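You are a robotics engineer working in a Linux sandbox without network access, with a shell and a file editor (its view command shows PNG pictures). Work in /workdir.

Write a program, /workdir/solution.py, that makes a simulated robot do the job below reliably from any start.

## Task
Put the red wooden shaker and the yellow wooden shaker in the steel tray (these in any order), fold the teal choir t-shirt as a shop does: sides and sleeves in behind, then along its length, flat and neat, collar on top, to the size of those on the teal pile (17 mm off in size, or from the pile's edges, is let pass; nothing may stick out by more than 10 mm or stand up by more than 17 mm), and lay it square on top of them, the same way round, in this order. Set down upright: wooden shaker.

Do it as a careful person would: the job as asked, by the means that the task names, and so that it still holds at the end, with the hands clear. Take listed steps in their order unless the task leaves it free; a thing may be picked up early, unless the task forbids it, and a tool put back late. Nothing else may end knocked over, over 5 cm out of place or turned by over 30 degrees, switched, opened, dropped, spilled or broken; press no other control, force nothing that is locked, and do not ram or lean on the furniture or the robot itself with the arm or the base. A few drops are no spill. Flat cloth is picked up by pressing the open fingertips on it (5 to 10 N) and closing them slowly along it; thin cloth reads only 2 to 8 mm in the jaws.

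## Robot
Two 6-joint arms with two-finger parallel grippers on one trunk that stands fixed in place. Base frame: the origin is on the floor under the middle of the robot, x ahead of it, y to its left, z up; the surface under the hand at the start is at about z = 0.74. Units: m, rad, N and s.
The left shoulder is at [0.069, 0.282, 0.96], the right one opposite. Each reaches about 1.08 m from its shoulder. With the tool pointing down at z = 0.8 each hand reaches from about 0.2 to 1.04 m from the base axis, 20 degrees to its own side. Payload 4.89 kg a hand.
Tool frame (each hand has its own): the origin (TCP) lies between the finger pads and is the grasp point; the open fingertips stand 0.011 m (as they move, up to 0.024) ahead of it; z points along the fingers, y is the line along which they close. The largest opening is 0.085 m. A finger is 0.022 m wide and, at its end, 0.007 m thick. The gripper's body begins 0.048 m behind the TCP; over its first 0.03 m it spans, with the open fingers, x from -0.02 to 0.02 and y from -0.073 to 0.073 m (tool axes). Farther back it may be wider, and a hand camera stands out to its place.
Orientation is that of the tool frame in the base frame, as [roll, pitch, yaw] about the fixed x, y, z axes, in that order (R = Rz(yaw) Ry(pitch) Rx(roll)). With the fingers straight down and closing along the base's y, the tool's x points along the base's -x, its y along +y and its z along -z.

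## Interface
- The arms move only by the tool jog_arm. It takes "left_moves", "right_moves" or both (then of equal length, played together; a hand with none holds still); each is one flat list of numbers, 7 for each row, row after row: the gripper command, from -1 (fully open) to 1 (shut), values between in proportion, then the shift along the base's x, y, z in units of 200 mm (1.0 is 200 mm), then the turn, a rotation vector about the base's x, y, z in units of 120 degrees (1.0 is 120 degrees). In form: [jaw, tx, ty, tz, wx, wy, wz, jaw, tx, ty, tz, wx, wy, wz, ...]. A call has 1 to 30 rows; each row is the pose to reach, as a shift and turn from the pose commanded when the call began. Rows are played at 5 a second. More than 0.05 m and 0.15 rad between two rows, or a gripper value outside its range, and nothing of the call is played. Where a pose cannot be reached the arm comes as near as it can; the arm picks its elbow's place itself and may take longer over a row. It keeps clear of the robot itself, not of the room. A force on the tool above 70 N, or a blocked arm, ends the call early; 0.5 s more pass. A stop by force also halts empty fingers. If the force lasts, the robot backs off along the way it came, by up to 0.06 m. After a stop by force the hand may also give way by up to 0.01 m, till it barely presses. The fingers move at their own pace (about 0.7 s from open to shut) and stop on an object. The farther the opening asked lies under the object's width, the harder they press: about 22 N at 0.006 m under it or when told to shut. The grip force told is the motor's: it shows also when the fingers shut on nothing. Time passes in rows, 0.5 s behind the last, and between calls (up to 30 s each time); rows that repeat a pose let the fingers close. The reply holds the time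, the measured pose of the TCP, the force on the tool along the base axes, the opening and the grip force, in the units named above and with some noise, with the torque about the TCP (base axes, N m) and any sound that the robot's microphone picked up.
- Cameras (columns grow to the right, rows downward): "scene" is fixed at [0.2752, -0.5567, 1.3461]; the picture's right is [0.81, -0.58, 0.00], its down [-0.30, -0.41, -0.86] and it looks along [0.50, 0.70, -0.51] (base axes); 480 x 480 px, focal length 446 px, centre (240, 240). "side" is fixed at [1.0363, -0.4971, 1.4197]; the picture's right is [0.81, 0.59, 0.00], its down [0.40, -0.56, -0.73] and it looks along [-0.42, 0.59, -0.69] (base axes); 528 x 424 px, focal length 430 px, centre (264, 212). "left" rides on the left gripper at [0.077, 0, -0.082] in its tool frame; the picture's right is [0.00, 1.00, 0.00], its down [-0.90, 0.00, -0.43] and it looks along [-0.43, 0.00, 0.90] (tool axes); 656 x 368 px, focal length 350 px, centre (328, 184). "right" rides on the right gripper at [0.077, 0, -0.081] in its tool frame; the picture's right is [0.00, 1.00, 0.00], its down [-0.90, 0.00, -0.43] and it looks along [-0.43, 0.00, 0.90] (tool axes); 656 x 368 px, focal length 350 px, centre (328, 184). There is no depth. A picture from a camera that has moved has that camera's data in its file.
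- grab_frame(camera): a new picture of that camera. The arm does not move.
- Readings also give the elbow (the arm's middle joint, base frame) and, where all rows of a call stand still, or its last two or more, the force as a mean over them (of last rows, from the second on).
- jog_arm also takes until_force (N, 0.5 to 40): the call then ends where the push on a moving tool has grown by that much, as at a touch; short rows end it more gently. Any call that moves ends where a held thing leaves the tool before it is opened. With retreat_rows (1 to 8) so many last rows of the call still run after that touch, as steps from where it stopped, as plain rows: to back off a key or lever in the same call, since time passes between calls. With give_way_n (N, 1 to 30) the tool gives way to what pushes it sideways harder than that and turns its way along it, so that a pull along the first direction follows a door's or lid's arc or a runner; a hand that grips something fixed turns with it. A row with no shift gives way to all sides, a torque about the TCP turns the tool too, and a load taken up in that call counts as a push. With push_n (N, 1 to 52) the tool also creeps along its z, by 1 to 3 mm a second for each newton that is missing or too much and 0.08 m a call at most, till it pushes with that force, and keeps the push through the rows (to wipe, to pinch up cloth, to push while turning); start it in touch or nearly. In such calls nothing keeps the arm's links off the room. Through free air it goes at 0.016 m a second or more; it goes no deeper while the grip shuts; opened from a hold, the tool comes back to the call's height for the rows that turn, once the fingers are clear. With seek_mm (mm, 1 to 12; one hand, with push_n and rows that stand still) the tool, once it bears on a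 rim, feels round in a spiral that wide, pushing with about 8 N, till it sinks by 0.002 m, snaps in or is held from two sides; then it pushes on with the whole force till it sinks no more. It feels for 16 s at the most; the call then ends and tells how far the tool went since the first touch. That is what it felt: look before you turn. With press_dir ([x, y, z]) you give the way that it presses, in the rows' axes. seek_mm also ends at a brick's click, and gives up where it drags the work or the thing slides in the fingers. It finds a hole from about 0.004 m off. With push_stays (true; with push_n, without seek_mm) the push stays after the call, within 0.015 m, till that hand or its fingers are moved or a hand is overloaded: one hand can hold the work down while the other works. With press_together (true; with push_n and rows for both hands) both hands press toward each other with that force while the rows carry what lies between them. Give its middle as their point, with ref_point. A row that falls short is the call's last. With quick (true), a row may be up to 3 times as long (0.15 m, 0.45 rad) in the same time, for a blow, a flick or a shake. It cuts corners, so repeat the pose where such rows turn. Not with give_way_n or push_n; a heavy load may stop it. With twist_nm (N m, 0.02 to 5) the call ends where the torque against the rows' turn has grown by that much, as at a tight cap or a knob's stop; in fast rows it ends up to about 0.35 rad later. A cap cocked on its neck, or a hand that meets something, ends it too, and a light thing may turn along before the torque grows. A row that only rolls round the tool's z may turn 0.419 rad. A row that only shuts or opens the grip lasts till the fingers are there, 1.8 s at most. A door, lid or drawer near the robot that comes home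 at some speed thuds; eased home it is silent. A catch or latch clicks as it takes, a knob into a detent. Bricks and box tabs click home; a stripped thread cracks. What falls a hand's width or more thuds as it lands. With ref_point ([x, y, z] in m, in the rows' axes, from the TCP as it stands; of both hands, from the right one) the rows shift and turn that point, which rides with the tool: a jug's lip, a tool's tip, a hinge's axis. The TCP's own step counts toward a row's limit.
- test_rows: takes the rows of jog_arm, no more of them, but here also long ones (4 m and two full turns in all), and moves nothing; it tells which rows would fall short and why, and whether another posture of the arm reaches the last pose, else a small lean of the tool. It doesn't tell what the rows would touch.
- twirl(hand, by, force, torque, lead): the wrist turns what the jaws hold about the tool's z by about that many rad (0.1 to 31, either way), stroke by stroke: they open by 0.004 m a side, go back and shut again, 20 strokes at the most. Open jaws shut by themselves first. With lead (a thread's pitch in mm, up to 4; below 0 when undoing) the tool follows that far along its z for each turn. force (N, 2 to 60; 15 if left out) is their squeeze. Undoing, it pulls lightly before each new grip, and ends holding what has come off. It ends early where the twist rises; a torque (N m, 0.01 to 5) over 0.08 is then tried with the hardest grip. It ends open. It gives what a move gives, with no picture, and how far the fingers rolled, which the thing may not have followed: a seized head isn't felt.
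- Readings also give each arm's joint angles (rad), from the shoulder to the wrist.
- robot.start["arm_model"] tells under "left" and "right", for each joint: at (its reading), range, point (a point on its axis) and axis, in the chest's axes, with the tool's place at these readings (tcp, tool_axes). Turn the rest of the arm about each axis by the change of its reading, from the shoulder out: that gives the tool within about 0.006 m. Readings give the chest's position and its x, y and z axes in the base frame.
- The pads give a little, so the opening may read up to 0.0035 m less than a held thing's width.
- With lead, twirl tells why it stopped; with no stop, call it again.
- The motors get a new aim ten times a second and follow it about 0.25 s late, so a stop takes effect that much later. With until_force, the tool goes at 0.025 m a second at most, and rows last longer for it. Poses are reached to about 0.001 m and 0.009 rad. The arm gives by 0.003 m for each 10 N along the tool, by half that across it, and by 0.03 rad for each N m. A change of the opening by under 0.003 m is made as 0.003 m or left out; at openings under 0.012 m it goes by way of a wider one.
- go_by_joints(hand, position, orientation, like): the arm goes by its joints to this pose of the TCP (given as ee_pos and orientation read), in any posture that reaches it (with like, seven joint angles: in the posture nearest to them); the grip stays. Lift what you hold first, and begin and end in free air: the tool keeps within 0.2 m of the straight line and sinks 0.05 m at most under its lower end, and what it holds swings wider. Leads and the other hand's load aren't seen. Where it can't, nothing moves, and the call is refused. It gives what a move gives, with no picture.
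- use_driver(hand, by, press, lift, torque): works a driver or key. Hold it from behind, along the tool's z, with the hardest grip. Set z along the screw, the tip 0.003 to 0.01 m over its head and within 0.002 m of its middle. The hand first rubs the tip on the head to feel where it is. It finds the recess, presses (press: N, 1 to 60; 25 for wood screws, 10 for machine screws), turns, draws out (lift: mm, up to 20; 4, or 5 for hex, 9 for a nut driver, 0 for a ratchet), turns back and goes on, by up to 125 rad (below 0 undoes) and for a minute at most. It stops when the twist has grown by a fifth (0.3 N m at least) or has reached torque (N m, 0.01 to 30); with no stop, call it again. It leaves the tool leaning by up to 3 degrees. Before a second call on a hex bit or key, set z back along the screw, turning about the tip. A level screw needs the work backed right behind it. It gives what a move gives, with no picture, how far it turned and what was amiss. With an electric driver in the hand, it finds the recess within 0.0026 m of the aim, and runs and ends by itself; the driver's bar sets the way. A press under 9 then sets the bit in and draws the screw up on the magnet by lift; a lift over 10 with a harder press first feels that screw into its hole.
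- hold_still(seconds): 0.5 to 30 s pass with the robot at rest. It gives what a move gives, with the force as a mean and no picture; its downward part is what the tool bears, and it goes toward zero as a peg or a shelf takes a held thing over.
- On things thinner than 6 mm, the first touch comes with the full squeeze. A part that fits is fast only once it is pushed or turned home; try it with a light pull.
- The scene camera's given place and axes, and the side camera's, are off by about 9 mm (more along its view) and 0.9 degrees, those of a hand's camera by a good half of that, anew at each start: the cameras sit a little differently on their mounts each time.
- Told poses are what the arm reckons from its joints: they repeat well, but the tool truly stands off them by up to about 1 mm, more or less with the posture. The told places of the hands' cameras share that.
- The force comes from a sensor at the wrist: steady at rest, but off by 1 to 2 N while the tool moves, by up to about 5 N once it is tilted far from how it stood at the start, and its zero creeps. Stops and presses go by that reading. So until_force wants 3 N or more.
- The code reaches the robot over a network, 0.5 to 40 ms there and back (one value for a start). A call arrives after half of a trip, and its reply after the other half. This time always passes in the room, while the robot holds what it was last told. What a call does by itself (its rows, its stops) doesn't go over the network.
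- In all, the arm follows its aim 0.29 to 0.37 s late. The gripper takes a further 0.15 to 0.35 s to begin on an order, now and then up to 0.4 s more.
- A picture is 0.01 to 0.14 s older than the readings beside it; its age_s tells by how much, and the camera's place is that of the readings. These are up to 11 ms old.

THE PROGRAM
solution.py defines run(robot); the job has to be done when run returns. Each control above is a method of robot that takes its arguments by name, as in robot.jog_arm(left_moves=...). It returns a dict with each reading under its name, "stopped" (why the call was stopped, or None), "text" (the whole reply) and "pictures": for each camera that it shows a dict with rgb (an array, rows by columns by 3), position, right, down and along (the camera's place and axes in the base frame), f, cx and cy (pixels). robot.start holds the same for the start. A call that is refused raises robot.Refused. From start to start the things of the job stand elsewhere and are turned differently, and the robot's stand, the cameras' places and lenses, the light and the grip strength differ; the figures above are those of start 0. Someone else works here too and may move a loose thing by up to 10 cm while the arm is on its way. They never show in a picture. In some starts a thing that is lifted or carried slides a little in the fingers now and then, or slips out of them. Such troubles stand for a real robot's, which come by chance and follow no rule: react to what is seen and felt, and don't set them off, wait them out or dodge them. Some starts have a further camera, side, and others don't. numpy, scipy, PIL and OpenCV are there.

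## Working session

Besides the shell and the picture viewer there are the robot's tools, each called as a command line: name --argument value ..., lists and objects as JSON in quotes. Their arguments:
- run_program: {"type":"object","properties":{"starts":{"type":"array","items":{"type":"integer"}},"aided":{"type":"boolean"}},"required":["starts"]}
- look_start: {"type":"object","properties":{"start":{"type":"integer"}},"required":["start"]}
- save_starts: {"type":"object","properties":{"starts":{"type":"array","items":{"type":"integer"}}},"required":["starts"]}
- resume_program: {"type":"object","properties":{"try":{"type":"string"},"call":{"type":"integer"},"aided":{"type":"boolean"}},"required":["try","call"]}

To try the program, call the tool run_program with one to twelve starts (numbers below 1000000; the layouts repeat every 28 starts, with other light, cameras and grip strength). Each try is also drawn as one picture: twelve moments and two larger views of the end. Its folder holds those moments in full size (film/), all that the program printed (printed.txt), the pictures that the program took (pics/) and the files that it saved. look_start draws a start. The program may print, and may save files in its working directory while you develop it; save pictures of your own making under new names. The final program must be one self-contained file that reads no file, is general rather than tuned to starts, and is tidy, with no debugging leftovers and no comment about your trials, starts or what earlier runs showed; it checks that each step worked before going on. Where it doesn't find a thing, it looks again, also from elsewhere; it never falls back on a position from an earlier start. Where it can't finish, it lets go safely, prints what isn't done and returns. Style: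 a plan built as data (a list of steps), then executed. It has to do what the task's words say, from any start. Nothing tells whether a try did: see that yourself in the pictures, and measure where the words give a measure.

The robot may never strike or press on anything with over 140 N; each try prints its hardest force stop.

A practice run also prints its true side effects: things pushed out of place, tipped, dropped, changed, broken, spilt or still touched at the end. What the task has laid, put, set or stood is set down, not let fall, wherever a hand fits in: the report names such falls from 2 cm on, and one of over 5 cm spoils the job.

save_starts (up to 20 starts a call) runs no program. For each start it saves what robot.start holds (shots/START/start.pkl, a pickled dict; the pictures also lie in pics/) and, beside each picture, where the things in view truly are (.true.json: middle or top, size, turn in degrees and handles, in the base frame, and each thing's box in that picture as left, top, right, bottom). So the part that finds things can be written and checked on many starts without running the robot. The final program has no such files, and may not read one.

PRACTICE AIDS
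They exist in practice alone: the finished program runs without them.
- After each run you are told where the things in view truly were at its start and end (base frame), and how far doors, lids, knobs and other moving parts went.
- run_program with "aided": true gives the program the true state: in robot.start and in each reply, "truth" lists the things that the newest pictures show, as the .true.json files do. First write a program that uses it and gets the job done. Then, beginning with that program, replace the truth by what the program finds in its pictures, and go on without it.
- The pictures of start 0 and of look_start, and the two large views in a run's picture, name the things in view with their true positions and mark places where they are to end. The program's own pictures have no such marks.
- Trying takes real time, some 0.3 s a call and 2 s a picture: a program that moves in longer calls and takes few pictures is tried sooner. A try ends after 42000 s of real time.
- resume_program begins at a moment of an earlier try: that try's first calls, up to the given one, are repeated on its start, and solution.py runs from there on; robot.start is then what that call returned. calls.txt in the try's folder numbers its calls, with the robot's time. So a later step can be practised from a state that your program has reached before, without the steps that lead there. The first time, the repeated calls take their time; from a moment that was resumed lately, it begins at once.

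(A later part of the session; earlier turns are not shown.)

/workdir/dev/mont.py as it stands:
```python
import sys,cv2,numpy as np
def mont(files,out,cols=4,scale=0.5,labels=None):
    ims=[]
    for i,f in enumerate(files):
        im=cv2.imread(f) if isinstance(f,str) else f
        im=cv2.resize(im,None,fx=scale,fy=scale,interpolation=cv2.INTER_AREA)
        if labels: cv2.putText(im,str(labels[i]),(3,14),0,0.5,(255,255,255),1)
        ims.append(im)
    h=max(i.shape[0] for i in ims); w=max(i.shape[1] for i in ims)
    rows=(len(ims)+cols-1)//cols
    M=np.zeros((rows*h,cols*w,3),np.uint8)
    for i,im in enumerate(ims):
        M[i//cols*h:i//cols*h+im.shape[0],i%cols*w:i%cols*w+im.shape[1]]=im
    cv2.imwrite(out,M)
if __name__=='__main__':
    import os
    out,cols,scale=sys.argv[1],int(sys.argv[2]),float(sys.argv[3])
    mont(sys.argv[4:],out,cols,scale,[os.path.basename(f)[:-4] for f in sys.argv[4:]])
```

```bash
cd /workdir; cat dev/x1.py dev/e10.py; echo ------; cat dev/x2.py
```

```text
def box_y(t):
    e = unit(t['yaw']); n = unit(t['yaw'] + 90)
    r = abs(e[1]) * t['size'][0] / 2 + abs(n[1]) * t['size'][1] / 2
    return t['centre'][1] - r, t['centre'][1] + r
def survey(g):
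    o, eu, ev = frame(g.truth())
    xe = 0.635 if min(np.linalg.norm(o[:2] - k) for k in ([0.659, -0.155], [0.66, -0.184])) < 0.004 else 0.59
    tray = shakers(g)
    g.go(right=([0.74, o[1] - 0.3, 1.08], tool(0)), speed=0.24); g.look('right')
    pile = max(things(g, 'folded teal t-shirt'), key=lambda t: t['centre'][2])
    print('W', dict(xe=xe, tray=tray, pile=pile))
    return dict(xe=xe, tray=tray, pile=pile)
def fold1(g, W):
    o, eu, ev = frame(g.truth()); y = azim(eu); xe = W['xe']
    A = o + 0.018 * eu - 0.092 * ev; B = o + 0.397 * eu - 0.092 * ev
    for d in (0, -10, -20, -30):
        RL = stance('left', A, y + d, most=22 if d > -30 else 34)
        if RL is not None: break
    RR = stance('right', B, y)
    tips(g, right=[(at(B - 0.05 * eu, 0.86), RR, jaw(0.036))], left=[(at(A + [-0.02, 0.04, 0], 0.84), RL, jaw(0.036))], speed=0.24)
    nip(g, left=(A, RL), right=(B, RR)); g.look('left'); g.look('right')
    A, B = tip(g, 'left'), tip(g, 'right'); L = np.linalg.norm((B - A)[:2]) + 0.003; m = (A + B) / 2
    lo, hi = box_y(W['pile'])[1], box_y(W['tray'])[0]
    yh = hi - min(0.06, (hi - lo - 0.447) / 2); ym = yh - 0.018 - L / 2
    leanL, leanR = (np.degrees(np.arccos(-R[2, 2])) for R in (RL, RR))
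    def both(rows, **kw):
        tips(g, left=[(np.array(c) - L / 2 * unit(h), tool(h + d, leanL * k)) for c, h, k in rows], right=[(np.array(c) + L / 2 * unit(h), tool(h, leanR * k)) for c, h, k in rows], **kw)
    m0 = m + [-0.05, 0.02, 0.07]; m1 = np.array([xe - 0.12, ym, 1.09])
    both([(m0, y - 3, 1)] + [(m0 + (m1 - m0) * t, y - 3 + (-87 - y) * t, 1 - t) for t in np.arange(1, 13) / 12], speed=0.24, turn=0.7)
    g.say('high'); g.look('side' if 'side' in g.robot.start['pictures'] else 'scene'); brief(g)
    xR = xe + 0.36
    for h in np.arange(-90, -70, 1.0):
        c = np.array([xR, ym + L / 2 - 0.32, 0]) - (0.32 - L / 2) * unit(h)
        if np.linalg.norm((c - L / 2 * unit(h) - BASE['left'])[:2]) < 0.965: break
    both([([xe - 0.12, ym, 0.83], -90, 0), ([xe - 0.04, ym, 0.785], -90, 0), (at(c - [0.07, 0, 0], 0.775), h, 0), (at(c, 0.746), h, 0)], speed=0.17)
    g.say('laid')
    g.jaws(left=jaw(0.03), right=jaw(0.03))
    g.go(left=[(g.pose('left')[0] + [0.005, 0, 0.06],), ([xe + 0.05, yh + 0.2, 0.95], tool(-90))], right=[(g.pose('right')[0] + [0.005, 0, 0.06],), ([xe + 0.02, ym, 1.10], tool(0), jaw(0.085))], speed=0.24, turn=0.7)
    g.say('fold1'); g.look('right'); brief(g)
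def fold2(g, W):
    t = g.truth(); c = np.array(t['own_corners']); nk = np.array(t['neck'])
    y = azim(nk - c[0]) - np.degrees(np.arctan2(0.166, 0.432)); eu, far = unit(y), unit(y + 90); print('heading', y)
    A = c[0] + 0.02 * eu + 0.018 * far; B = c[3] + 0.028 * far - 0.006 * eu
    F = c[0] + (0.254 - 0.189) * far
    tips(g, left=[(at(A, 0.84), tool(y), jaw(0.04))], right=[(at(B, 0.84), tool(y), jaw(0.04))], speed=0.24, turn=0.7)
    nip(g, width=0.04, left=(A, tool(y)), right=(B, tool(y))); g.look('left'); g.look('right')
    w = {}
    for h, P in (('left', A), ('right', B)):
        a = (F - P) @ far - 0.012
        w[h] = [(at(P + a * (1 - np.cos(th)) * far, 0.748 + 0.75 * a * np.sin(th)), tool(y)) for th in np.radians([30, 60, 90, 120, 150, 180])]
    tips(g, speed=0.15, **w); g.say('over'); g.look('left'); g.look('right'); brief(g)
    g.jaws(left=jaw(0.04), right=jaw(0.04))
    ym = (A + B)[1] / 2 - 0.03
    g.go(left=[(g.pose('left')[0] + [0.01, 0, 0.06],), ([W['xe'] + 0.05, ym + 0.42, 0.95], tool(-90))], right=[(g.pose('right')[0] + [0.01, 0, 0.06],), ([W['xe'] + 0.1, ym, 1.06], tool(0), jaw(0.085))], speed=0.24, turn=0.7)
    g.say('fold2'); g.look('right'); brief(g)
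def strip(g):
    t = g.truth(); c = np.array(t['own_corners']); o = (c[0] + c[1]) / 2
    return at(o, 0), azim(np.array(t['neck']) - o)
def slide(g, c, yaw, path, force=3):
    g.go(right=[(at(c, 0.80), tool(yaw), jaw(0.085)), (at(c, 0.772),)], speed=0.24, turn=0.7)
    g.go(right=(at(c, 0.745),), speed=0.03, opts=dict(until_force=3)); g.say('touch')
    z = g.pose('right')[0][2]
    g.go(right=[(at(p, z), tool(y)) for p, y in path], speed=0.1, turn=0.5, opts=dict(push_n=force, press_dir=[0, 0, -1])); g.say('slid')
    g.go(right=(g.pose('right')[0] + up(0.06),))
def turn(g, W):
    o, y = strip(g); c = o + 0.225 * unit(y)
    c2 = np.array([W['xe'] + 0.25, box_y(W['tray'])[0] - 0.14, 0]); c1 = np.array([c2[0], c[1], 0])
    slide(g, c, y + 180, [((c + c1) / 2, (y + 180) / 2), (c1 * 0.8 + c2 * 0.2, 15), (c2, 0)])
    g.go(right=([W['xe'] + 0.06, c2[1], 1.08], tool(0)), speed=0.24)
    g.say('turned'); g.look('right'); brief(g)
def fold3(g, W):
    o, y = strip(g); eu, left = unit(y), unit(y - 90); nk = at(g.truth()['neck'], 0)
    A = nk - 0.02 * eu + 0.07 * left; B = nk - 0.02 * eu - 0.07 * left
    RL, RR = tool(y + 90, 12), tool(y - 90, 12)
    tips(g, left=[(at(A + 0.06 * left, 0.86), RL, jaw(0.052))], right=[(at(B - 0.06 * left, 0.86), RR, jaw(0.052))], speed=0.24, turn=0.7)
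    nip(g, width=0.052, z=0.742, rows=5, left=(A, RL), right=(B, RR)); g.look('left'); g.look('right')
    A, B = tip(g, 'left'), tip(g, 'right'); m = at((A + B) / 2, 0); L = np.linalg.norm((A - B)[:2]) + 0.002
    def both(cs, **kw): tips(g, left=[(c + L / 2 * left, RL) for c in cs], right=[(c - L / 2 * left, RR) for c in cs], **kw)
    hem = o + (o[0] - (W['xe'] + 0.265)) * eu; m1 = m + (hem - o); F = hem + 0.208 * eu
    both([m + 0.02 * eu + up(0.765), m1 + up(0.765)], speed=0.15); g.say('drawn'); g.look('right'); brief(g)
    both([F + a * eu + up(0.745 + b) for a, b in [(0.16, 0.08), (0.09, 0.135), (0.0, 0.15), (-0.07, 0.125)]], speed=0.15); g.say('top'); g.look('right'); g.look('left'); brief(g)
    both([F + a * eu + up(0.745 + b) for a, b in [(-0.14, 0.07), (-0.18, 0.012)]], speed=0.15); g.say('down'); g.look('right'); brief(g)
    g.jaws(left=jaw(0.04), right=jaw(0.04))
    g.go(left=[(g.pose('left')[0] + [0.01, 0.01, 0.06],), ([W['xe'] + 0.05, m[1] + 0.35, 0.95], tool(-90))], right=[(g.pose('right')[0] + [0.01, -0.01, 0.06],), ([W['xe'] + 0.08, m[1] - 0.1, 0.98], tool(40)), ([W['xe'] + 0.08, m[1], 1.0], tool(0), jaw(0.085))], speed=0.24, turn=0.7)
    g.say('fold3'); g.look('right'); brief(g)
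def run(robot):
    g = Rig(robot)
    W = survey(g)
    for f in (fold1, fold2, turn, fold3): f(g, W)
------
import os
def scene(g): g.look('side' if 'side' in g.robot.start['pictures'] else 'scene')
def lean_of(R): return np.degrees(np.arccos(-R[2, 2]))
def fold1(g, W):
    o, eu, ev = frame(g.truth()); y = azim(eu); xe = W['xe']
    A = o + 0.018 * eu + 0.092 * ev; B = o + 0.397 * eu + 0.092 * ev
    RR = tool(y)
    tips(g, right=[(at(A, 0.84), RR, jaw(0.036))], left=[([0.62, o[1] + 0.45, 0.95], tool(0), jaw(0.036))], speed=0.24)
    nip(g, right=(A, RR))
    d = 0.1
    while np.linalg.norm((B - d * eu + 0.3 * d * ev - BASE['left'])[:2]) > 0.945: d += 0.01
    tips(g, right=[(at(A - 0.02 * eu, 0.755), RR), (at(A - d * eu, 0.755), RR)], speed=0.2)
    tips(g, left=[(at(B - (d + 0.07) * eu + 0.05 * ev, 0.96), tool(0))], speed=0.24)
    g.say('dragged'); g.look('left'); brief(g)
    t = g.truth(); nk = np.array(t['neck']); y = azim(nk - np.array(t['own_corners'][2])) - np.degrees(np.arctan2(0.252, 0.086)); eu, ev = unit(y), unit(y + 90); print('heading', y, d)
    B = nk - 0.035 * eu + 0.092 * ev
    for d in (0, -10, -20, -30):
        RL = stance('left', B, y + d, most=16 if d > -30 else 34)
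        if RL is not None: break
    nip(g, left=(B, RL)); g.look('left')
    A, B = tip(g, 'right'), tip(g, 'left'); L = np.linalg.norm((B - A)[:2]) + 0.003; m = (A + B) / 2
    lo, hi = box_y(W['pile'])[1], box_y(W['tray'])[0]; margin = min(0.045, (hi - lo - 0.447) / 2)
    yc = float(np.clip(0.03, lo + margin + 0.447, hi - margin)); ym = yc - 0.05 - L / 2
    y0 = azim(B - A); dR = azim(-RR[:, 0]) - y0; d += y - y0; leanL = lean_of(RL)
    def both(rows, **kw):
        tips(g, left=[(np.array(c) + L / 2 * unit(h), tool(h + d, leanL * k)) for c, h, k in rows], right=[(np.array(c) - L / 2 * unit(h), tool(h + dR * k)) for c, h, k in rows], **kw)
    m0 = m + [-0.03, 0.0, 0.07]; m1 = np.array([xe - 0.12, ym, 1.09])
    both([(m0, y0, 1)] + [(m0 + (m1 - m0) * t, y0 + (90 - y0) * t, 1 - t) for t in np.arange(1, 13) / 12], speed=0.24, turn=0.7)
    g.say('high'); scene(g)
    c = np.array([xe + 0.335, ym, 0])
    both([([xe - 0.12, ym, 0.83], 90, 0), ([xe - 0.04, ym, 0.785], 90, 0), (at(c - [0.07, 0, 0], 0.775), 90, 0), (at(c, 0.748), 90, 0)], speed=0.17)
    g.say('laid')
    g.jaws(left=jaw(0.03), right=jaw(0.03))
    g.go(left=[(g.pose('left')[0] + [-0.005, 0, 0.06],), ([xe + 0.05, yc + 0.22, 0.95], tool(0))], right=[(g.pose('right')[0] + [0.0, 0, 0.06],), ([xe + 0.02, ym, 1.10], tool(0), jaw(0.085))], speed=0.24, turn=0.7)
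    g.say('fold1'); g.look('right'); brief(g)
def release(g, V, far):
    p = {h: g.pose(h) for h in ('left', 'right')}
    if V['sweep']:
        g.jaws(left=jaw(0.06), right=jaw(0.06))
        g.go(**{h: [(q + 0.06 * far - up(0.003),), (q + 0.065 * far + up(0.05),)] for h, (q, R) in p.items()}, speed=0.1)
    else:
        g.jaws(left=jaw(0.05), right=jaw(0.05))
        g.go(**{h: [(q + up(0.06),)] for h, (q, R) in p.items()}, speed=0.15)
def fold2(g, W, V):
    t = g.truth(); c = np.array(t['own_corners']); nk = np.array(t['neck'])
    y = azim(nk - c[1]) + np.degrees(np.arctan2(0.166, 0.432)); eu, far = unit(y), unit(y - 90); print('heading', y)
    b, w = V['bite'], V['open']
    A = c[1] + 0.02 * eu + 0.016 * far; B = c[2] + (b + 0.004) * far - 0.008 * eu
    F = c[1] + (0.25 - 0.189) * far
    RL, RR = tool(y - 180), tool(y)
    tips(g, left=[(at(B, 0.84), RL, jaw(w))], right=[(at(A, 0.84), RR, jaw(w))], speed=0.24, turn=0.7)
    nip(g, width=w, left=(B, RL), right=(A, RR)); g.look('left')
    ways = {}
    for h, P, R in (('left', B, RL), ('right', A, RR)):
        a = (F - P) @ far - 0.012
        ways[h] = [(at(P + a * (1 - np.cos(th)) * far, 0.748 + 0.007 * th / np.pi + 0.75 * a * np.sin(th)), R) for th in np.radians([30, 60, 90, 120, 150, 180])]
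    tips(g, speed=0.15, **ways); g.say('over'); g.look('left')
    release(g, V, far)
    ym = (A + B)[1] / 2 + 0.05
    g.go(left=[([W['xe'] + 0.05, ym + 0.42, 0.95], tool(0))], right=[([W['xe'] + 0.1, ym, 1.08], tool(0), jaw(0.085))], speed=0.24, turn=0.7)
    g.say('fold2'); g.look('right'); brief(g)
def fold3(g, W, V):
    o, y = strip(g); eu, near = unit(y), unit(y + 90); nk = at(g.truth()['neck'], 0)
    b, w = V['bite'], V['open'] + 0.006
    A = nk - (0.004 + b) * eu + 0.078 * near; B = nk - (0.004 + b) * eu - 0.078 * near
    RL = stance('left', A, y - 90, least=28, most=30); RR = stance('right', B, y - 90)
    tips(g, left=[(at(A + 0.05 * near + 0.05 * eu, 0.85), RL, jaw(w))], right=[(at(B, 0.85), RR, jaw(w))], speed=0.24, turn=0.7)
    nip(g, width=w, z=0.742, left=(A, RL), right=(B, RR)); g.look('left'); g.look('right')
    A, B = tip(g, 'left'), tip(g, 'right'); m = at((A + B) / 2, 0); L = np.linalg.norm((A - B)[:2])
    def both(cs, **kw): tips(g, left=[(c + L / 2 * near, RL) for c in cs], right=[(c - L / 2 * near, RR) for c in cs], **kw)
    draw = 0.16; F = o + (0.208 + draw) * eu
    both([m + up(0.80), m + 0.04 * eu + up(0.85), m + (draw - 0.045) * eu + up(0.86)], speed=0.15); g.say('drawn'); g.look('right'); brief(g)
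    both([F + a * eu + up(0.745 + b) for a, b in [(0.08, 0.15), (0.0, 0.155), (-0.07, 0.125)]], speed=0.15); g.say('top'); g.look('right'); g.look('left'); brief(g)
    o, _ = strip(g); s = (o - F) @ eu + 0.208
    both([F + (a + s) * eu + up(0.745 + b) for a, b in [(-0.14, 0.07), (-0.18, 0.018)]], speed=0.15); g.say('down'); g.look('right'); brief(g)
    release(g, V, -eu); q = F - 0.1 * eu
    g.go(left=[([W['xe'] + 0.05, q[1] + 0.38, 0.95], tool(0))], right=[(g.pose('right')[0] + up(0.05),), ([q[0] - 0.09, q[1], 1.0], tool(0), jaw(0.085))], speed=0.24, turn=0.7)
    g.say('fold3'); g.look('right'); brief(g)
```

```bash
cd /workdir; cat dev/e7.py; echo -----; cat dev/e9.py; echo ----; cat dev/kin.py; cat dev/lay.py; cat dev/v.py dev/o.py dev/st.py dev/outl.py
```

```text
def run(robot):
    g = Rig(robot)
    C = np.array([0.898, -0.654, 0.782]); y = -16; e = unit(y); n = unit(y + 90)
    E = np.array([0.950, -0.527, 0])
    R = tool(y, 10, y + 90); w = 0.05
    p = E + 0.016 * n
    g.go(left=([0.72, 0.0, 0.93], tool(-75, 30), jaw(0.085)), right=[(at(p, 0.83), R, jaw(w)), (at(p, 0.772),)])
    g.say('above')
    tr = [(at(p, 0.768) + e * 0.0006 * (i % 2 - 0.5), R, j) for i, j in enumerate([jaw(0.05), jaw(0.05), jaw(0.04), jaw(0.03), jaw(0.02), jaw(0.01), 1, 1, 1, 1])]
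    g.play(dict(right=tr), push_n=6, press_dir=[0, 0, -1]); g.say('pinched'); g.look('right'); g.look('left'); brief(g)
    R2 = tool(y, 35, y + 90)
    q = C - 0.085 * n
    g.go(right=[(at(p, 0.86), R2)], speed=0.12); g.say('up'); g.look('right'); g.look('left'); g.look('side'); brief(g)
    g.go(right=[(at(C + 0.02 * n, 0.87),)], speed=0.12); g.say('mid'); g.look('right'); g.look('left'); brief(g)
    g.go(right=[(at(C - 0.05 * n, 0.85),), (at(q, 0.815),)], speed=0.12); g.say('there'); g.look('right'); g.look('left'); brief(g)
    g.jaws(right=jaw(0.03))
    g.go(right=[(at(q - 0.04 * n, 0.85),), (at(C - 0.1 * e, 1.02), tool(y), jaw(0.085))])
    g.say('done'); g.look('right'); brief(g); print(g.last['truth'])
-----
def run(robot):
    g = Rig(robot); g.jaw['right'] = 1.0
    C = np.array([0.898, -0.654, 0.782]); y = -16; e = unit(y); n = unit(y + 90)
    q = g.pose('right')[0]
    g.go(right=[(q + a * e - b * n + up(0.002),) for a, b in [(0.035, 0.003), (-0.025, 0.006), (0.025, 0.008), (-0.012, 0.01), (0.008, 0.01)]], speed=0.12); g.say('there'); g.look('right'); g.look('left'); brief(g)
    g.jaws(right=jaw(0.03))
    g.go(right=[(at(q - 0.02 * n, 0.85),), (at(C - 0.1 * e, 1.02), tool(y), jaw(0.085))])
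    g.say('done'); g.look('right'); print(g.truth())
----
import numpy as np, pickle
from scipy.spatial.transform import Rotation as Rot
class Arm:
    def __init__(s,m,chest=(0,0,0.96)):
        idx=[0,1,3,4,5,6]
        s.at=np.array(m['at'])[idx]; s.rng=np.array(m['range'])[idx]
        s.pt=np.array(m['point'])[idx]+chest; s.ax=np.array(m['axis'])[idx]
        s.ax/=np.linalg.norm(s.ax,axis=1)[:,None]
        s.tcp=np.array(m['tcp'])+chest; s.R=np.array(m['tool_axes']).T
    def fk(s,q):
        R=np.eye(3); t=np.zeros(3); P=[];A=[]
        for i in range(6):
            P.append(R@s.pt[i]+t); A.append(R@s.ax[i])
            r=Rot.from_rotvec(s.ax[i]*(q[i]-s.at[i])).as_matrix()
            t=R@(s.pt[i]-r@s.pt[i])+t; R=R@r
        return R@s.tcp+t,R@s.R,np.array(P),np.array(A)
    def ik(s,p,R,q=None,n=60):
        q=(s.at if q is None else q).copy()
        for _ in range(n):
            x,r,P,A=s.fk(q)
            e=np.r_[p-x,0.3*Rot.from_matrix(R@r.T).as_rotvec()]
            if np.linalg.norm(e)<1e-4: break
            J=np.r_[np.cross(A,x-P).T,0.3*A.T]
            dq=J.T@np.linalg.solve(J@J.T+1e-4*np.eye(6),e)
            q=np.clip(q+dq*min(1,0.3/np.abs(dq).max()),s.rng[:,0],s.rng[:,1])
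        return q,np.linalg.norm(e)
DOWN=np.diag([-1.,1,-1])
def load(s=0):
    d=pickle.load(open(f'/workdir/shots/{s}/start.pkl','rb'))
    return {h:Arm(d['arm_model'][h]) for h in ('left','right')}
if __name__=='__main__':
    A=load()
    for h in A:
        for z in (0.75,0.95,1.2):
          for tilt in (0,20,35,50,70):
            out=[]
            for y in np.arange(-0.7,0.31,0.1):
                best=0;q=None
                for x in np.arange(0.3,1.25,0.01):
                    b=A[h].pt[0]; az=np.arctan2(y-b[1],x-b[0])
                    R=Rot.from_rotvec([0,0,az]).as_matrix()@Rot.from_rotvec([0,-np.radians(tilt),0]).as_matrix()@DOWN
                    q2,e=A[h].ik(np.array([x,y,z]),R,q)
                    if e<1e-3 and q2[2]>0.2: best=x;q=q2
                    elif best: break
                    elif x>0.5: break
                out.append(best)
            print(h,z,tilt,' '.join('%.2f'%o for o in out))
import pickle,glob,numpy as np
def survey(s): return pickle.load(open(glob.glob(f'/workdir/runs/01[567]_start{s}/survey.pkl')[0],'rb'))
def layout(s):
    S=survey(s); th={}
    for v in S.values():
        for t in v['truth']: th[(t['name'],tuple(t.get('centre',t.get('top'))))]=t
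    g=lambda n:[t for t in th.values() if t['name']==n]
    return dict(shirt=g('teal choir t-shirt'),tray=g('steel tray'),shakers=g('wooden shaker'),pile=sorted(g('folded teal t-shirt'),key=lambda t:-t['centre'][2]),other=[t for t in th.values() if t['name'] not in('teal choir t-shirt','steel tray','wooden shaker','folded teal t-shirt','choir tray')])
if __name__=='__main__':
    for s in range(28):
        l=layout(s); sh=l['shirt'][0]; c=np.array(sh['own_corners']); o=(c[0]+c[1])/2
        print(s,'hem',o[:2].round(3),'tray',[(t['centre'][:2],t['yaw']) for t in l['tray']],'pile',[(t['centre'][:2],t['yaw']+90) for t in l['pile'][:1]],len(l['pile']),len(l['shakers']),len(l['shirt']),[(t['name'][:8],t['centre'][:2]) for t in l['other']])
# usage: v.py run_prefix cols scale [first [last]] : montage of a run's pictures into dev/m.png
import sys,glob,os
sys.path.insert(0,'/workdir/dev')
from mont import mont
d=sorted(glob.glob(f'/workdir/runs/{sys.argv[1]}*'))[0]
fs=[f for f in sorted(glob.glob(d+'/pics/*.png')) if not os.path.basename(f).startswith('000')]
a=int(sys.argv[4]) if len(sys.argv)>4 else 0; b=int(sys.argv[5]) if len(sys.argv)>5 else 999
fs=[f for f in fs if a<=int(os.path.basename(f)[:3])<=b]
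if os.path.exists('/workdir/dev/m.png'): os.remove('/workdir/dev/m.png')
mont(fs,'/workdir/dev/m.png',int(sys.argv[2]),float(sys.argv[3]),[os.path.basename(f)[:-4] for f in fs])
# usage: o.py run:pic:z:cx:cy:half ...  rectified top views with 2cm dots
import sys,glob; sys.path.insert(0,'/workdir/dev')
import numpy as np,cv2
from outl import loadpic
ims=[]
N=700 if len(sys.argv)<=3 else 500
for a in sys.argv[1:]:
    r,n,z,cx,cy,h=a.split(':'); z,cx,cy,h=map(float,(z,cx,cy,h))
    p=loadpic(glob.glob(f'/workdir/runs/{r}*/pics/{int(n):03d}_*.png')[0])
    res=2*h/N
    Y,X=np.meshgrid(cy+h-res*np.arange(N),cx+h-res*np.arange(N))
    d=np.stack([X,Y,np.full_like(X,z)],-1)-p['position']; w=d@p['along']
    im=cv2.remap(p['rgb'],(p['cx']+p['f']*(d@p['right'])/w).astype('f4'),(p['cy']+p['f']*(d@p['down'])/w).astype('f4'),cv2.INTER_CUBIC)[...,::-1].copy()
    im=cv2.convertScaleAbs(im,alpha=1.3)
    for x in np.arange(np.ceil((cx-h)/0.05)*0.05,cx+h,0.05):
        rr=int((cx+h-x)/res); cv2.putText(im,'%.2f'%x,(0,rr+4),0,0.4,(255,255,255))
        for y in np.arange(np.ceil((cy-h)/0.05)*0.05,cy+h,0.05):
            c=int((cy+h-y)/res); cv2.circle(im,(c,rr),1,(255,255,255),-1); cv2.putText(im,'%.2f'%y,(c-18,N-4),0,0.35,(255,255,255))
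    ims.append(im)
while len(ims)>3 and len(ims)%3: ims.append(np.zeros_like(ims[0]))
cv2.imwrite('/workdir/dev/m.png',np.hstack(ims) if len(ims)<=3 else np.vstack([np.hstack(ims[i:i+3]) for i in range(0,len(ims),3)]))
# usage: st.py RUN k starts z cx cy half : k-th last/first picture of several starts, rectified
import sys,glob,os; sys.path.insert(0,'/workdir/dev')
import numpy as np,cv2
from outl import loadpic
run,k=sys.argv[1],int(sys.argv[2]); starts=sys.argv[3].split(','); z,cx,cy,h=map(float,sys.argv[4:8])
cols=int(sys.argv[8]) if len(sys.argv)>8 else 4
N=1600//cols
ims=[]
for s in starts:
    fs=[f for f in sorted(glob.glob(f'/workdir/runs/{run}_start{s}/pics/*.png')) if not os.path.basename(f).startswith('000')]
    if k>=len(fs): continue
    p=loadpic(fs[k]); res=2*h/N
    x0,y0=cx,cy
    if cx==0:
        t=(z-p['position'][2])/p['along'][2]; x0,y0=(p['position']+t*p['along'])[:2]
    Y,X=np.meshgrid(y0+h-res*np.arange(N),x0+h-res*np.arange(N))
    d=np.stack([X,Y,np.full_like(X,z)],-1)-p['position']; w=d@p['along']
    im=cv2.remap(p['rgb'],(p['cx']+p['f']*(d@p['right'])/w).astype('f4'),(p['cy']+p['f']*(d@p['down'])/w).astype('f4'),cv2.INTER_CUBIC)[...,::-1].copy()
    im=cv2.convertScaleAbs(im,alpha=1.3)
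    for x in np.arange(np.ceil((x0-h)/0.05)*0.05,x0+h,0.05):
        rr=int((x0+h-x)/res); cv2.putText(im,'%.2f'%x,(0,rr+4),0,0.33,(255,255,255))
        for y in np.arange(np.ceil((y0-h)/0.05)*0.05,y0+h,0.05):
            c=int((y0+h-y)/res); cv2.circle(im,(c,rr),1,(255,255,255),-1)
            if round(y/0.05)%2==0: cv2.putText(im,'%.1f'%y,(c-14,N-4),0,0.35,(255,255,255))
    cv2.putText(im,s+' '+os.path.basename(fs[k])[:-4],(40,14),0,0.5,(0,255,255))
    ims.append(im)
while len(ims)%cols: ims.append(np.zeros_like(ims[0]))
cv2.imwrite('/workdir/dev/m.png',np.vstack([np.hstack(ims[i:i+cols]) for i in range(0,len(ims),cols)]))
import sys; sys.path.insert(0,'dev')
import pickle,json,numpy as np,cv2
from PIL import Image
def loadpic(f):
    p={k:np.array(v) if isinstance(v,list) else v for k,v in json.load(open(f[:-4]+'.json')).items()}
    p['rgb']=np.array(Image.open(f).convert('RGB')); return p
if __name__=='__main__':
    from tab import ortho
    ims=[]
    for s in (13,10):
        d=pickle.load(open(f'shots/{s}/start.pkl','rb')); p=d['pictures']['right']
        t=[t for t in json.load(open(f'shots/{s}/pics/000_right.true.json'))['things'] if 'neck' in t][0]
        c=np.array(t['own_corners']); o=(c[0]+c[1])/2; eu=np.array(t['neck'])-o; eu[2]=0; eu/=np.linalg.norm(eu); ev=np.cross([0,0,1],eu)
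        res=0.0007
        V,U=np.meshgrid(np.arange(0.28,-0.28,-res),np.arange(0.48,-0.03,-res))
        P=o+U[...,None]*eu+V[...,None]*ev; P[...,2]=0.743
        dd=P-p['position']; w=dd@p['along']
        im=cv2.remap(p['rgb'],(p['cx']+p['f']*(dd@p['right'])/w).astype('f4'),(p['cy']+p['f']*(dd@p['down'])/w).astype('f4'),cv2.INTER_CUBIC)[...,::-1].copy()
        for u in np.arange(0,0.46,0.05):
            r=int((0.48-u)/res); cv2.putText(im,'%.2f'%u,(0,r+4),0,0.4,(255,255,255))
            for v in np.arange(-0.25,0.26,0.05): cv2.circle(im,(int((0.28-v)/res),r),1,(255,255,255),-1)
        ims.append(im)
    cv2.imwrite('dev/m.png',np.hstack(ims))
```

```bash
cd /workdir; python dev/lay.py 2>&1 | cut -c1-230; ls runs | head -100; cat runs/018_start2/log.txt | cut -c1-260 | head -80
```

```text
0 hem [ 0.651 -0.23 ] tray [([0.825, 0.125], -78.0)] pile [([0.898, -0.654], -16.0)] 2 2 1 []
1 hem [ 0.636 -0.2  ] tray [([0.882, 0.179], -119.0)] pile [([0.758, -0.599], 5.0)] 2 2 1 []
2 hem [ 0.635 -0.146] tray [([0.887, 0.21], -104.0)] pile [([0.865, -0.589], -16.0)] 2 2 1 []
3 hem [ 0.66 -0.27] tray [([0.864, 0.08], -91.0)] pile [([0.824, -0.722], 11.0)] 2 2 1 []
4 hem [ 0.662 -0.2  ] tray [([0.861, 0.188], -104.0)] pile [([0.897, -0.649], -4.0)] 2 2 1 []
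5 hem [ 0.635 -0.214] tray [([0.869, 0.104], -84.0)] pile [([0.861, -0.668], -23.0)] 2 2 1 []
6 hem [ 0.631 -0.17 ] tray [([0.865, 0.194], -76.0)] pile [([0.916, -0.616], 15.0)] 2 2 1 []
7 hem [ 0.626 -0.215] tray [([0.861, 0.131], -83.0)] pile [([0.879, -0.663], -19.0)] 2 2 1 []
8 hem [ 0.647 -0.2  ] tray [([0.856, 0.115], -111.0)] pile [([0.842, -0.643], -28.0)] 2 2 1 []
9 hem [ 0.671 -0.268] tray [([0.863, 0.051], -92.0)] pile [([0.828, -0.678], -3.0)] 2 2 1 []
10 hem [ 0.631 -0.264] tray [([0.877, 0.063], -97.0)] pile [([0.864, -0.723], 25.0)] 2 2 1 []
11 hem [ 0.644 -0.21 ] tray [([0.877, 0.127], -103.0)] pile [([0.82, -0.673], 6.0)] 2 2 1 []
12 hem [ 0.642 -0.178] tray [([0.886, 0.217], -65.0)] pile [([0.928, -0.614], -14.0)] 2 2 1 []
13 hem [ 0.604 -0.246] tray [([0.832, 0.058], -87.0)] pile [([0.823, -0.68], 1.0)] 2 2 1 []
14 hem [ 0.652 -0.216] tray [([0.916, 0.179], -64.0)] pile [([0.919, -0.612], -12.0)] 2 2 1 []
15 hem [ 0.635 -0.23 ] tray [([0.822, 0.191], -90.0)] pile [([0.782, -0.627], 21.0)] 2 2 1 []
16 hem [ 0.632 -0.206] tray [([0.857, 0.188], -103.0)] pile [([0.79, -0.615], -19.0)] 2 2 1 []
17 hem [ 0.61  -0.222] tray [([0.93, 0.159], -69.0)] pile [([0.836, -0.628], 3.0)] 2 2 1 []
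18 hem [ 0.604 -0.212] tray [([0.875, 0.169], -75.0)] pile [([0.853, -0.642], -5.0)] 2 2 1 []
19 hem [ 0.635 -0.13 ] tray [([0.872, 0.274], -96.0)] pile [([0.827, -0.534], 22.0)] 2 2 1 []
20 hem [ 0.659 -0.155] tray [([0.904, 0.152], -84.0)] pile [([0.806, -0.606], 6.0)] 2 2 1 []
21 hem [ 0.616 -0.23 ] tray [([0.915, 0.16], -105.0)] pile [([0.884, -0.659], -14.0)] 2 2 1 []
22 hem [ 0.625 -0.15 ] tray [([0.86, 0.249], -121.0)] pile [([0.79, -0.616], -19.0)] 2 2 1 []
23 hem [ 0.601 -0.222] tray [([0.91, 0.18], -96.0)] pile [([0.895, -0.625], 2.0)] 2 2 1 []
24 hem [ 0.66  -0.184] tray [([0.861, 0.19], -90.0)] pile [([0.849, -0.59], -29.0)] 2 2 1 []
25 hem [ 0.666 -0.216] tray [([0.942, 0.171], -125.0)] pile [([0.787, -0.625], -12.0)] 2 2 1 []
26 hem [ 0.607 -0.222] tray [([0.942, 0.155], -120.0)] pile [([0.842, -0.672], 18.0)] 2 2 1 []
27 hem [ 0.61  -0.327] tray [([0.885, 0.08], -124.0)] pile [([0.868, -0.742], 27.0)] 2 2 1 []
002_start1
004_start0
005_start0
006_start0
007_start0
008_start0
009_start0
010_start0
011_start0
012_start0
013_start0
014_start0
015_start0
015_start1
015_start10
015_start11
015_start2
015_start3
015_start4
015_start5
015_start6
015_start7
015_start8
015_start9
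016_start12
016_start13
016_start14
016_start15
016_start16
016_start17
016_start18
016_start19
016_start20
016_start21
016_start22
016_start23
017_start24
017_start25
017_start26
017_start27
018_start0
018_start2
018_start24
018_start9
019_start0
019_start1
019_start13
019_start14
019_start19
019_start2
019_start23
019_start24
019_start27
019_start6
019_start8
019_start9cat: runs/018_start2/log.txt: No such file or directory
```

```bash
cd /workdir; ls runs/018_start2 runs/018_start2/pics | head -90; cat runs/018_start2/printed.txt | cut -c1-250 | head -70; python dev/v.py 018_start2 5 0.5
```

```text
runs/018_start2:
calls.txt
film
film.png
pics
printed.txt
solution.py

runs/018_start2/pics:
000_left.json
000_left.png
000_right.json
000_right.png
000_scene.json
000_scene.png
000_side.json
000_side.png
002_left.json
002_left.png
020_right.json
020_right.png
025_left.json
025_left.png
026_right.json
026_right.png
028_side.json
028_side.png
035_right.json
035_right.png
040_left.json
040_left.png
041_right.json
041_right.png
043_left.json
043_left.png
044_right.json
044_right.png
048_right.json
048_right.png
056_right.json
056_right.png
062_left.json
062_left.png
063_right.json
063_right.png
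065_right.json
065_right.png
068_right.json
068_right.png
069_left.json
069_left.png
071_right.json
071_right.png
075_right.json
075_right.png
W {'xe': 0.59, 'tray': {'name': 'steel tray', 'centre': [0.887, 0.21, 0.755], 'size': [0.15, 0.13, 0.03], 'yaw': -104.0, 'tilt': 0, 'foot_top_z': [0.74, 0.77]}, 'pile': {'name': 'folded teal t-shirt', 'centre': [0.865, -0.589, 0.771], 'size': [0.189,
[18] pressed t=27.5 real=68 l: [0.6513, -0.2377, 0.7651] w=0.0365 F=[-0.5, -0.9, 4.3] r: [1.0215, -0.2503, 0.7669] w=0.0365 F=[0.2, -0.8, 1.7] stopped= None
[19] pinched t=31.6 real=148 l: [0.6513, -0.2387, 0.7663] w=0.0041 F=[0.4, 0.2, 6.5] r: [1.022, -0.2499, 0.7677] w=0.0027 F=[-1.9, 1.1, 6.9] stopped= None
[22] high t=36.6 real=254 l: [0.4702, 0.0443, 1.1097] w=0.0035 F=[-0.2, -1.2, -0.4] r: [0.4698, -0.3378, 1.1097] w=0.0027 F=[0.2, 1.0, -0.3] stopped= None
   shirt ([[0.449, 0.058, 0.85], [0.457, 0.062, 1.032], [0.43, -0.276, 0.949], [0.478, -0.281, 0.763]], [0.468, -0.369, 1.01], 1.099)
[24] laid t=42.2 real=367 l: [0.9401, 0.0452, 0.7709] w=0.0035 F=[-0.7, -1.9, 0.9] r: [0.9512, -0.3371, 0.7708] w=0.0027 F=[-1.4, 0.9, 4.0] stopped= None
[26] fold1 t=47.4 real=421 l: [0.6397, 0.2622, 0.949] w=0.0297 F=[0.5, -0.9, -0.1] r: [0.6107, -0.1463, 1.0998] w=0.0853 F=[0.5, 0.0, 0.1] stopped= None
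   shirt ([[0.713, 0.056, 0.742], [0.879, 0.056, 0.754], [0.804, -0.286, 0.747], [0.633, -0.291, 0.741]], [0.883, -0.37, 0.742], 0.759)
heading -89.2647177154603
[29] pressed t=51.8 real=437 l: [0.7315, 0.0367, 0.7647] w=0.0408 F=[0.1, 0.6, 1.8] r: [0.661, -0.2843, 0.765] w=0.04 F=[0.2, 0.1, 1.7] stopped= None
[30] pinched t=56.1 real=548 l: [0.7318, 0.0366, 0.7662] w=0.0057 F=[1.7, -0.5, 5.9] r: [0.661, -0.2839, 0.7662] w=0.0027 F=[0.5, 0.8, 6.7] stopped= None
[33] over t=59.2 real=632 l: [0.801, 0.0366, 0.7709] w=0.0057 F=[-1.3, -0.3, 4.9] r: [0.8794, -0.2821, 0.7711] w=0.0027 F=[-2.1, 0.6, 7.2] stopped= None
   shirt ([[0.799, 0.056, 0.75], [0.871, 0.058, 0.753], [0.795, -0.283, 0.748], [0.872, -0.287, 0.746]], [0.87, -0.369, 0.742], 0.768)
[37] fold2 t=65.2 real=743 l: [0.6399, 0.2668, 0.9467] w=0.0405 F=[0.1, -0.1, -0.4] r: [0.6898, -0.1543, 1.0564] w=0.0853 F=[-0.1, 0.3, 0.1] stopped= None
   shirt ([[0.829, 0.054, 0.751], [0.872, 0.056, 0.753], [0.78, -0.28, 0.748], [0.855, -0.283, 0.758]], [0.852, -0.369, 0.742], 0.771)
[40] touch t=70.3 real=784 l: [0.64, 0.2664, 0.947] w=0.0405 F=[0.9, -0.5, 0.1] r: [0.8522, -0.1697, 0.7554] w=0.0853 F=[-0.1, 0.3, 2.6] stopped= stopped in row 5 (right hand): the force on the tool changed by as much as was asked; the commanded pose
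[41] slid t=75.2 real=899 l: [0.6401, 0.2665, 0.947] w=0.0405 F=[1.1, -0.3, -0.2] r: [0.8388, -0.0189, 0.7549] w=0.0856 F=[0.3, -1.5, 3.5] stopped= None
[43] turned t=78.4 real=929 l: [0.6402, 0.2664, 0.9468] w=0.0405 F=[0.2, 0.0, 0.7] r: [0.6501, -0.0188, 1.0799] w=0.0853 F=[0.1, 0.6, -0.3] stopped= None
   shirt ([[0.996, 0.075, 0.751], [1.015, 0.038, 0.752], [0.727, 0.003, 0.747], [0.758, -0.066, 0.757]], [0.678, -0.102, 0.742], 0.789)
[46] pressed t=83.8 real=949 l: [0.6637, -0.0254, 0.7679] w=0.0516 F=[-0.6, -0.4, 0.9] r: [0.7292, -0.1595, 0.7679] w=0.0524 F=[0.4, 0.6, 0.3] stopped= None
[47] pinched t=88.4 real=1054 l: [0.6636, -0.0254, 0.7689] w=0.0035 F=[-0.2, 0.0, 6.3] r: [0.7297, -0.1598, 0.7681] w=0.0051 F=[0.7, 1.4, 7.6] stopped= None
[50] drawn t=90.4 real=1102 l: [0.5279, -0.0893, 0.7856] w=0.0035 F=[0.2, -0.4, 0.8] r: [0.5933, -0.2271, 0.7853] w=0.0049 F=[0.7, 0.6, -0.3] stopped= None
   shirt ([[0.897, 0.025, 0.751], [0.915, -0.013, 0.753], [0.572, -0.075, 0.749], [0.604, -0.141, 0.764]], [0.546, -0.165, 0.759], 0.786)
[52] top t=93.7 real=1170 l: [0.7131, -0.001, 0.8929] w=0.0035 F=[-0.4, -0.3, 1.0] r: [0.7795, -0.1373, 0.8931] w=0.0049 F=[-0.2, 0.8, 0.2] stopped= None
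   shirt ([[0.855, 0.006, 0.751], [0.874, -0.035, 0.757], [0.711, -0.014, 0.822], [0.741, 0.005, 0.771]], [0.732, -0.075, 0.866], 0.894)
[55] down t=95.7 real=1212 l: [0.8107, 0.0472, 0.7815] w=0.0035 F=[-1.1, -0.9, 1.9] r: [0.877, -0.0896, 0.7815] w=0.0049 F=[-0.8, 0.4, 1.5] stopped= None
   shirt ([[0.858, 0.006, 0.752], [0.874, -0.032, 0.754], [0.782, 0.019, 0.76], [0.756, 0.013, 0.749]], [0.829, -0.028, 0.762], 0.782)
[58] fold3 t=101.3 real=1310 l: [0.6408, 0.2577, 0.9506] w=0.0405 F=[0.5, 0.4, 0.1] r: [0.6705, -0.0924, 1.0006] w=0.0853 F=[0.1, -0.2, -0.6] stopped= None
   shirt ([[0.858, 0.005, 0.751], [0.874, -0.03, 0.749], [0.78, 0.017, 0.763], [0.756, 0.012, 0.75]], [0.832, -0.03, 0.772], 0.794)
```

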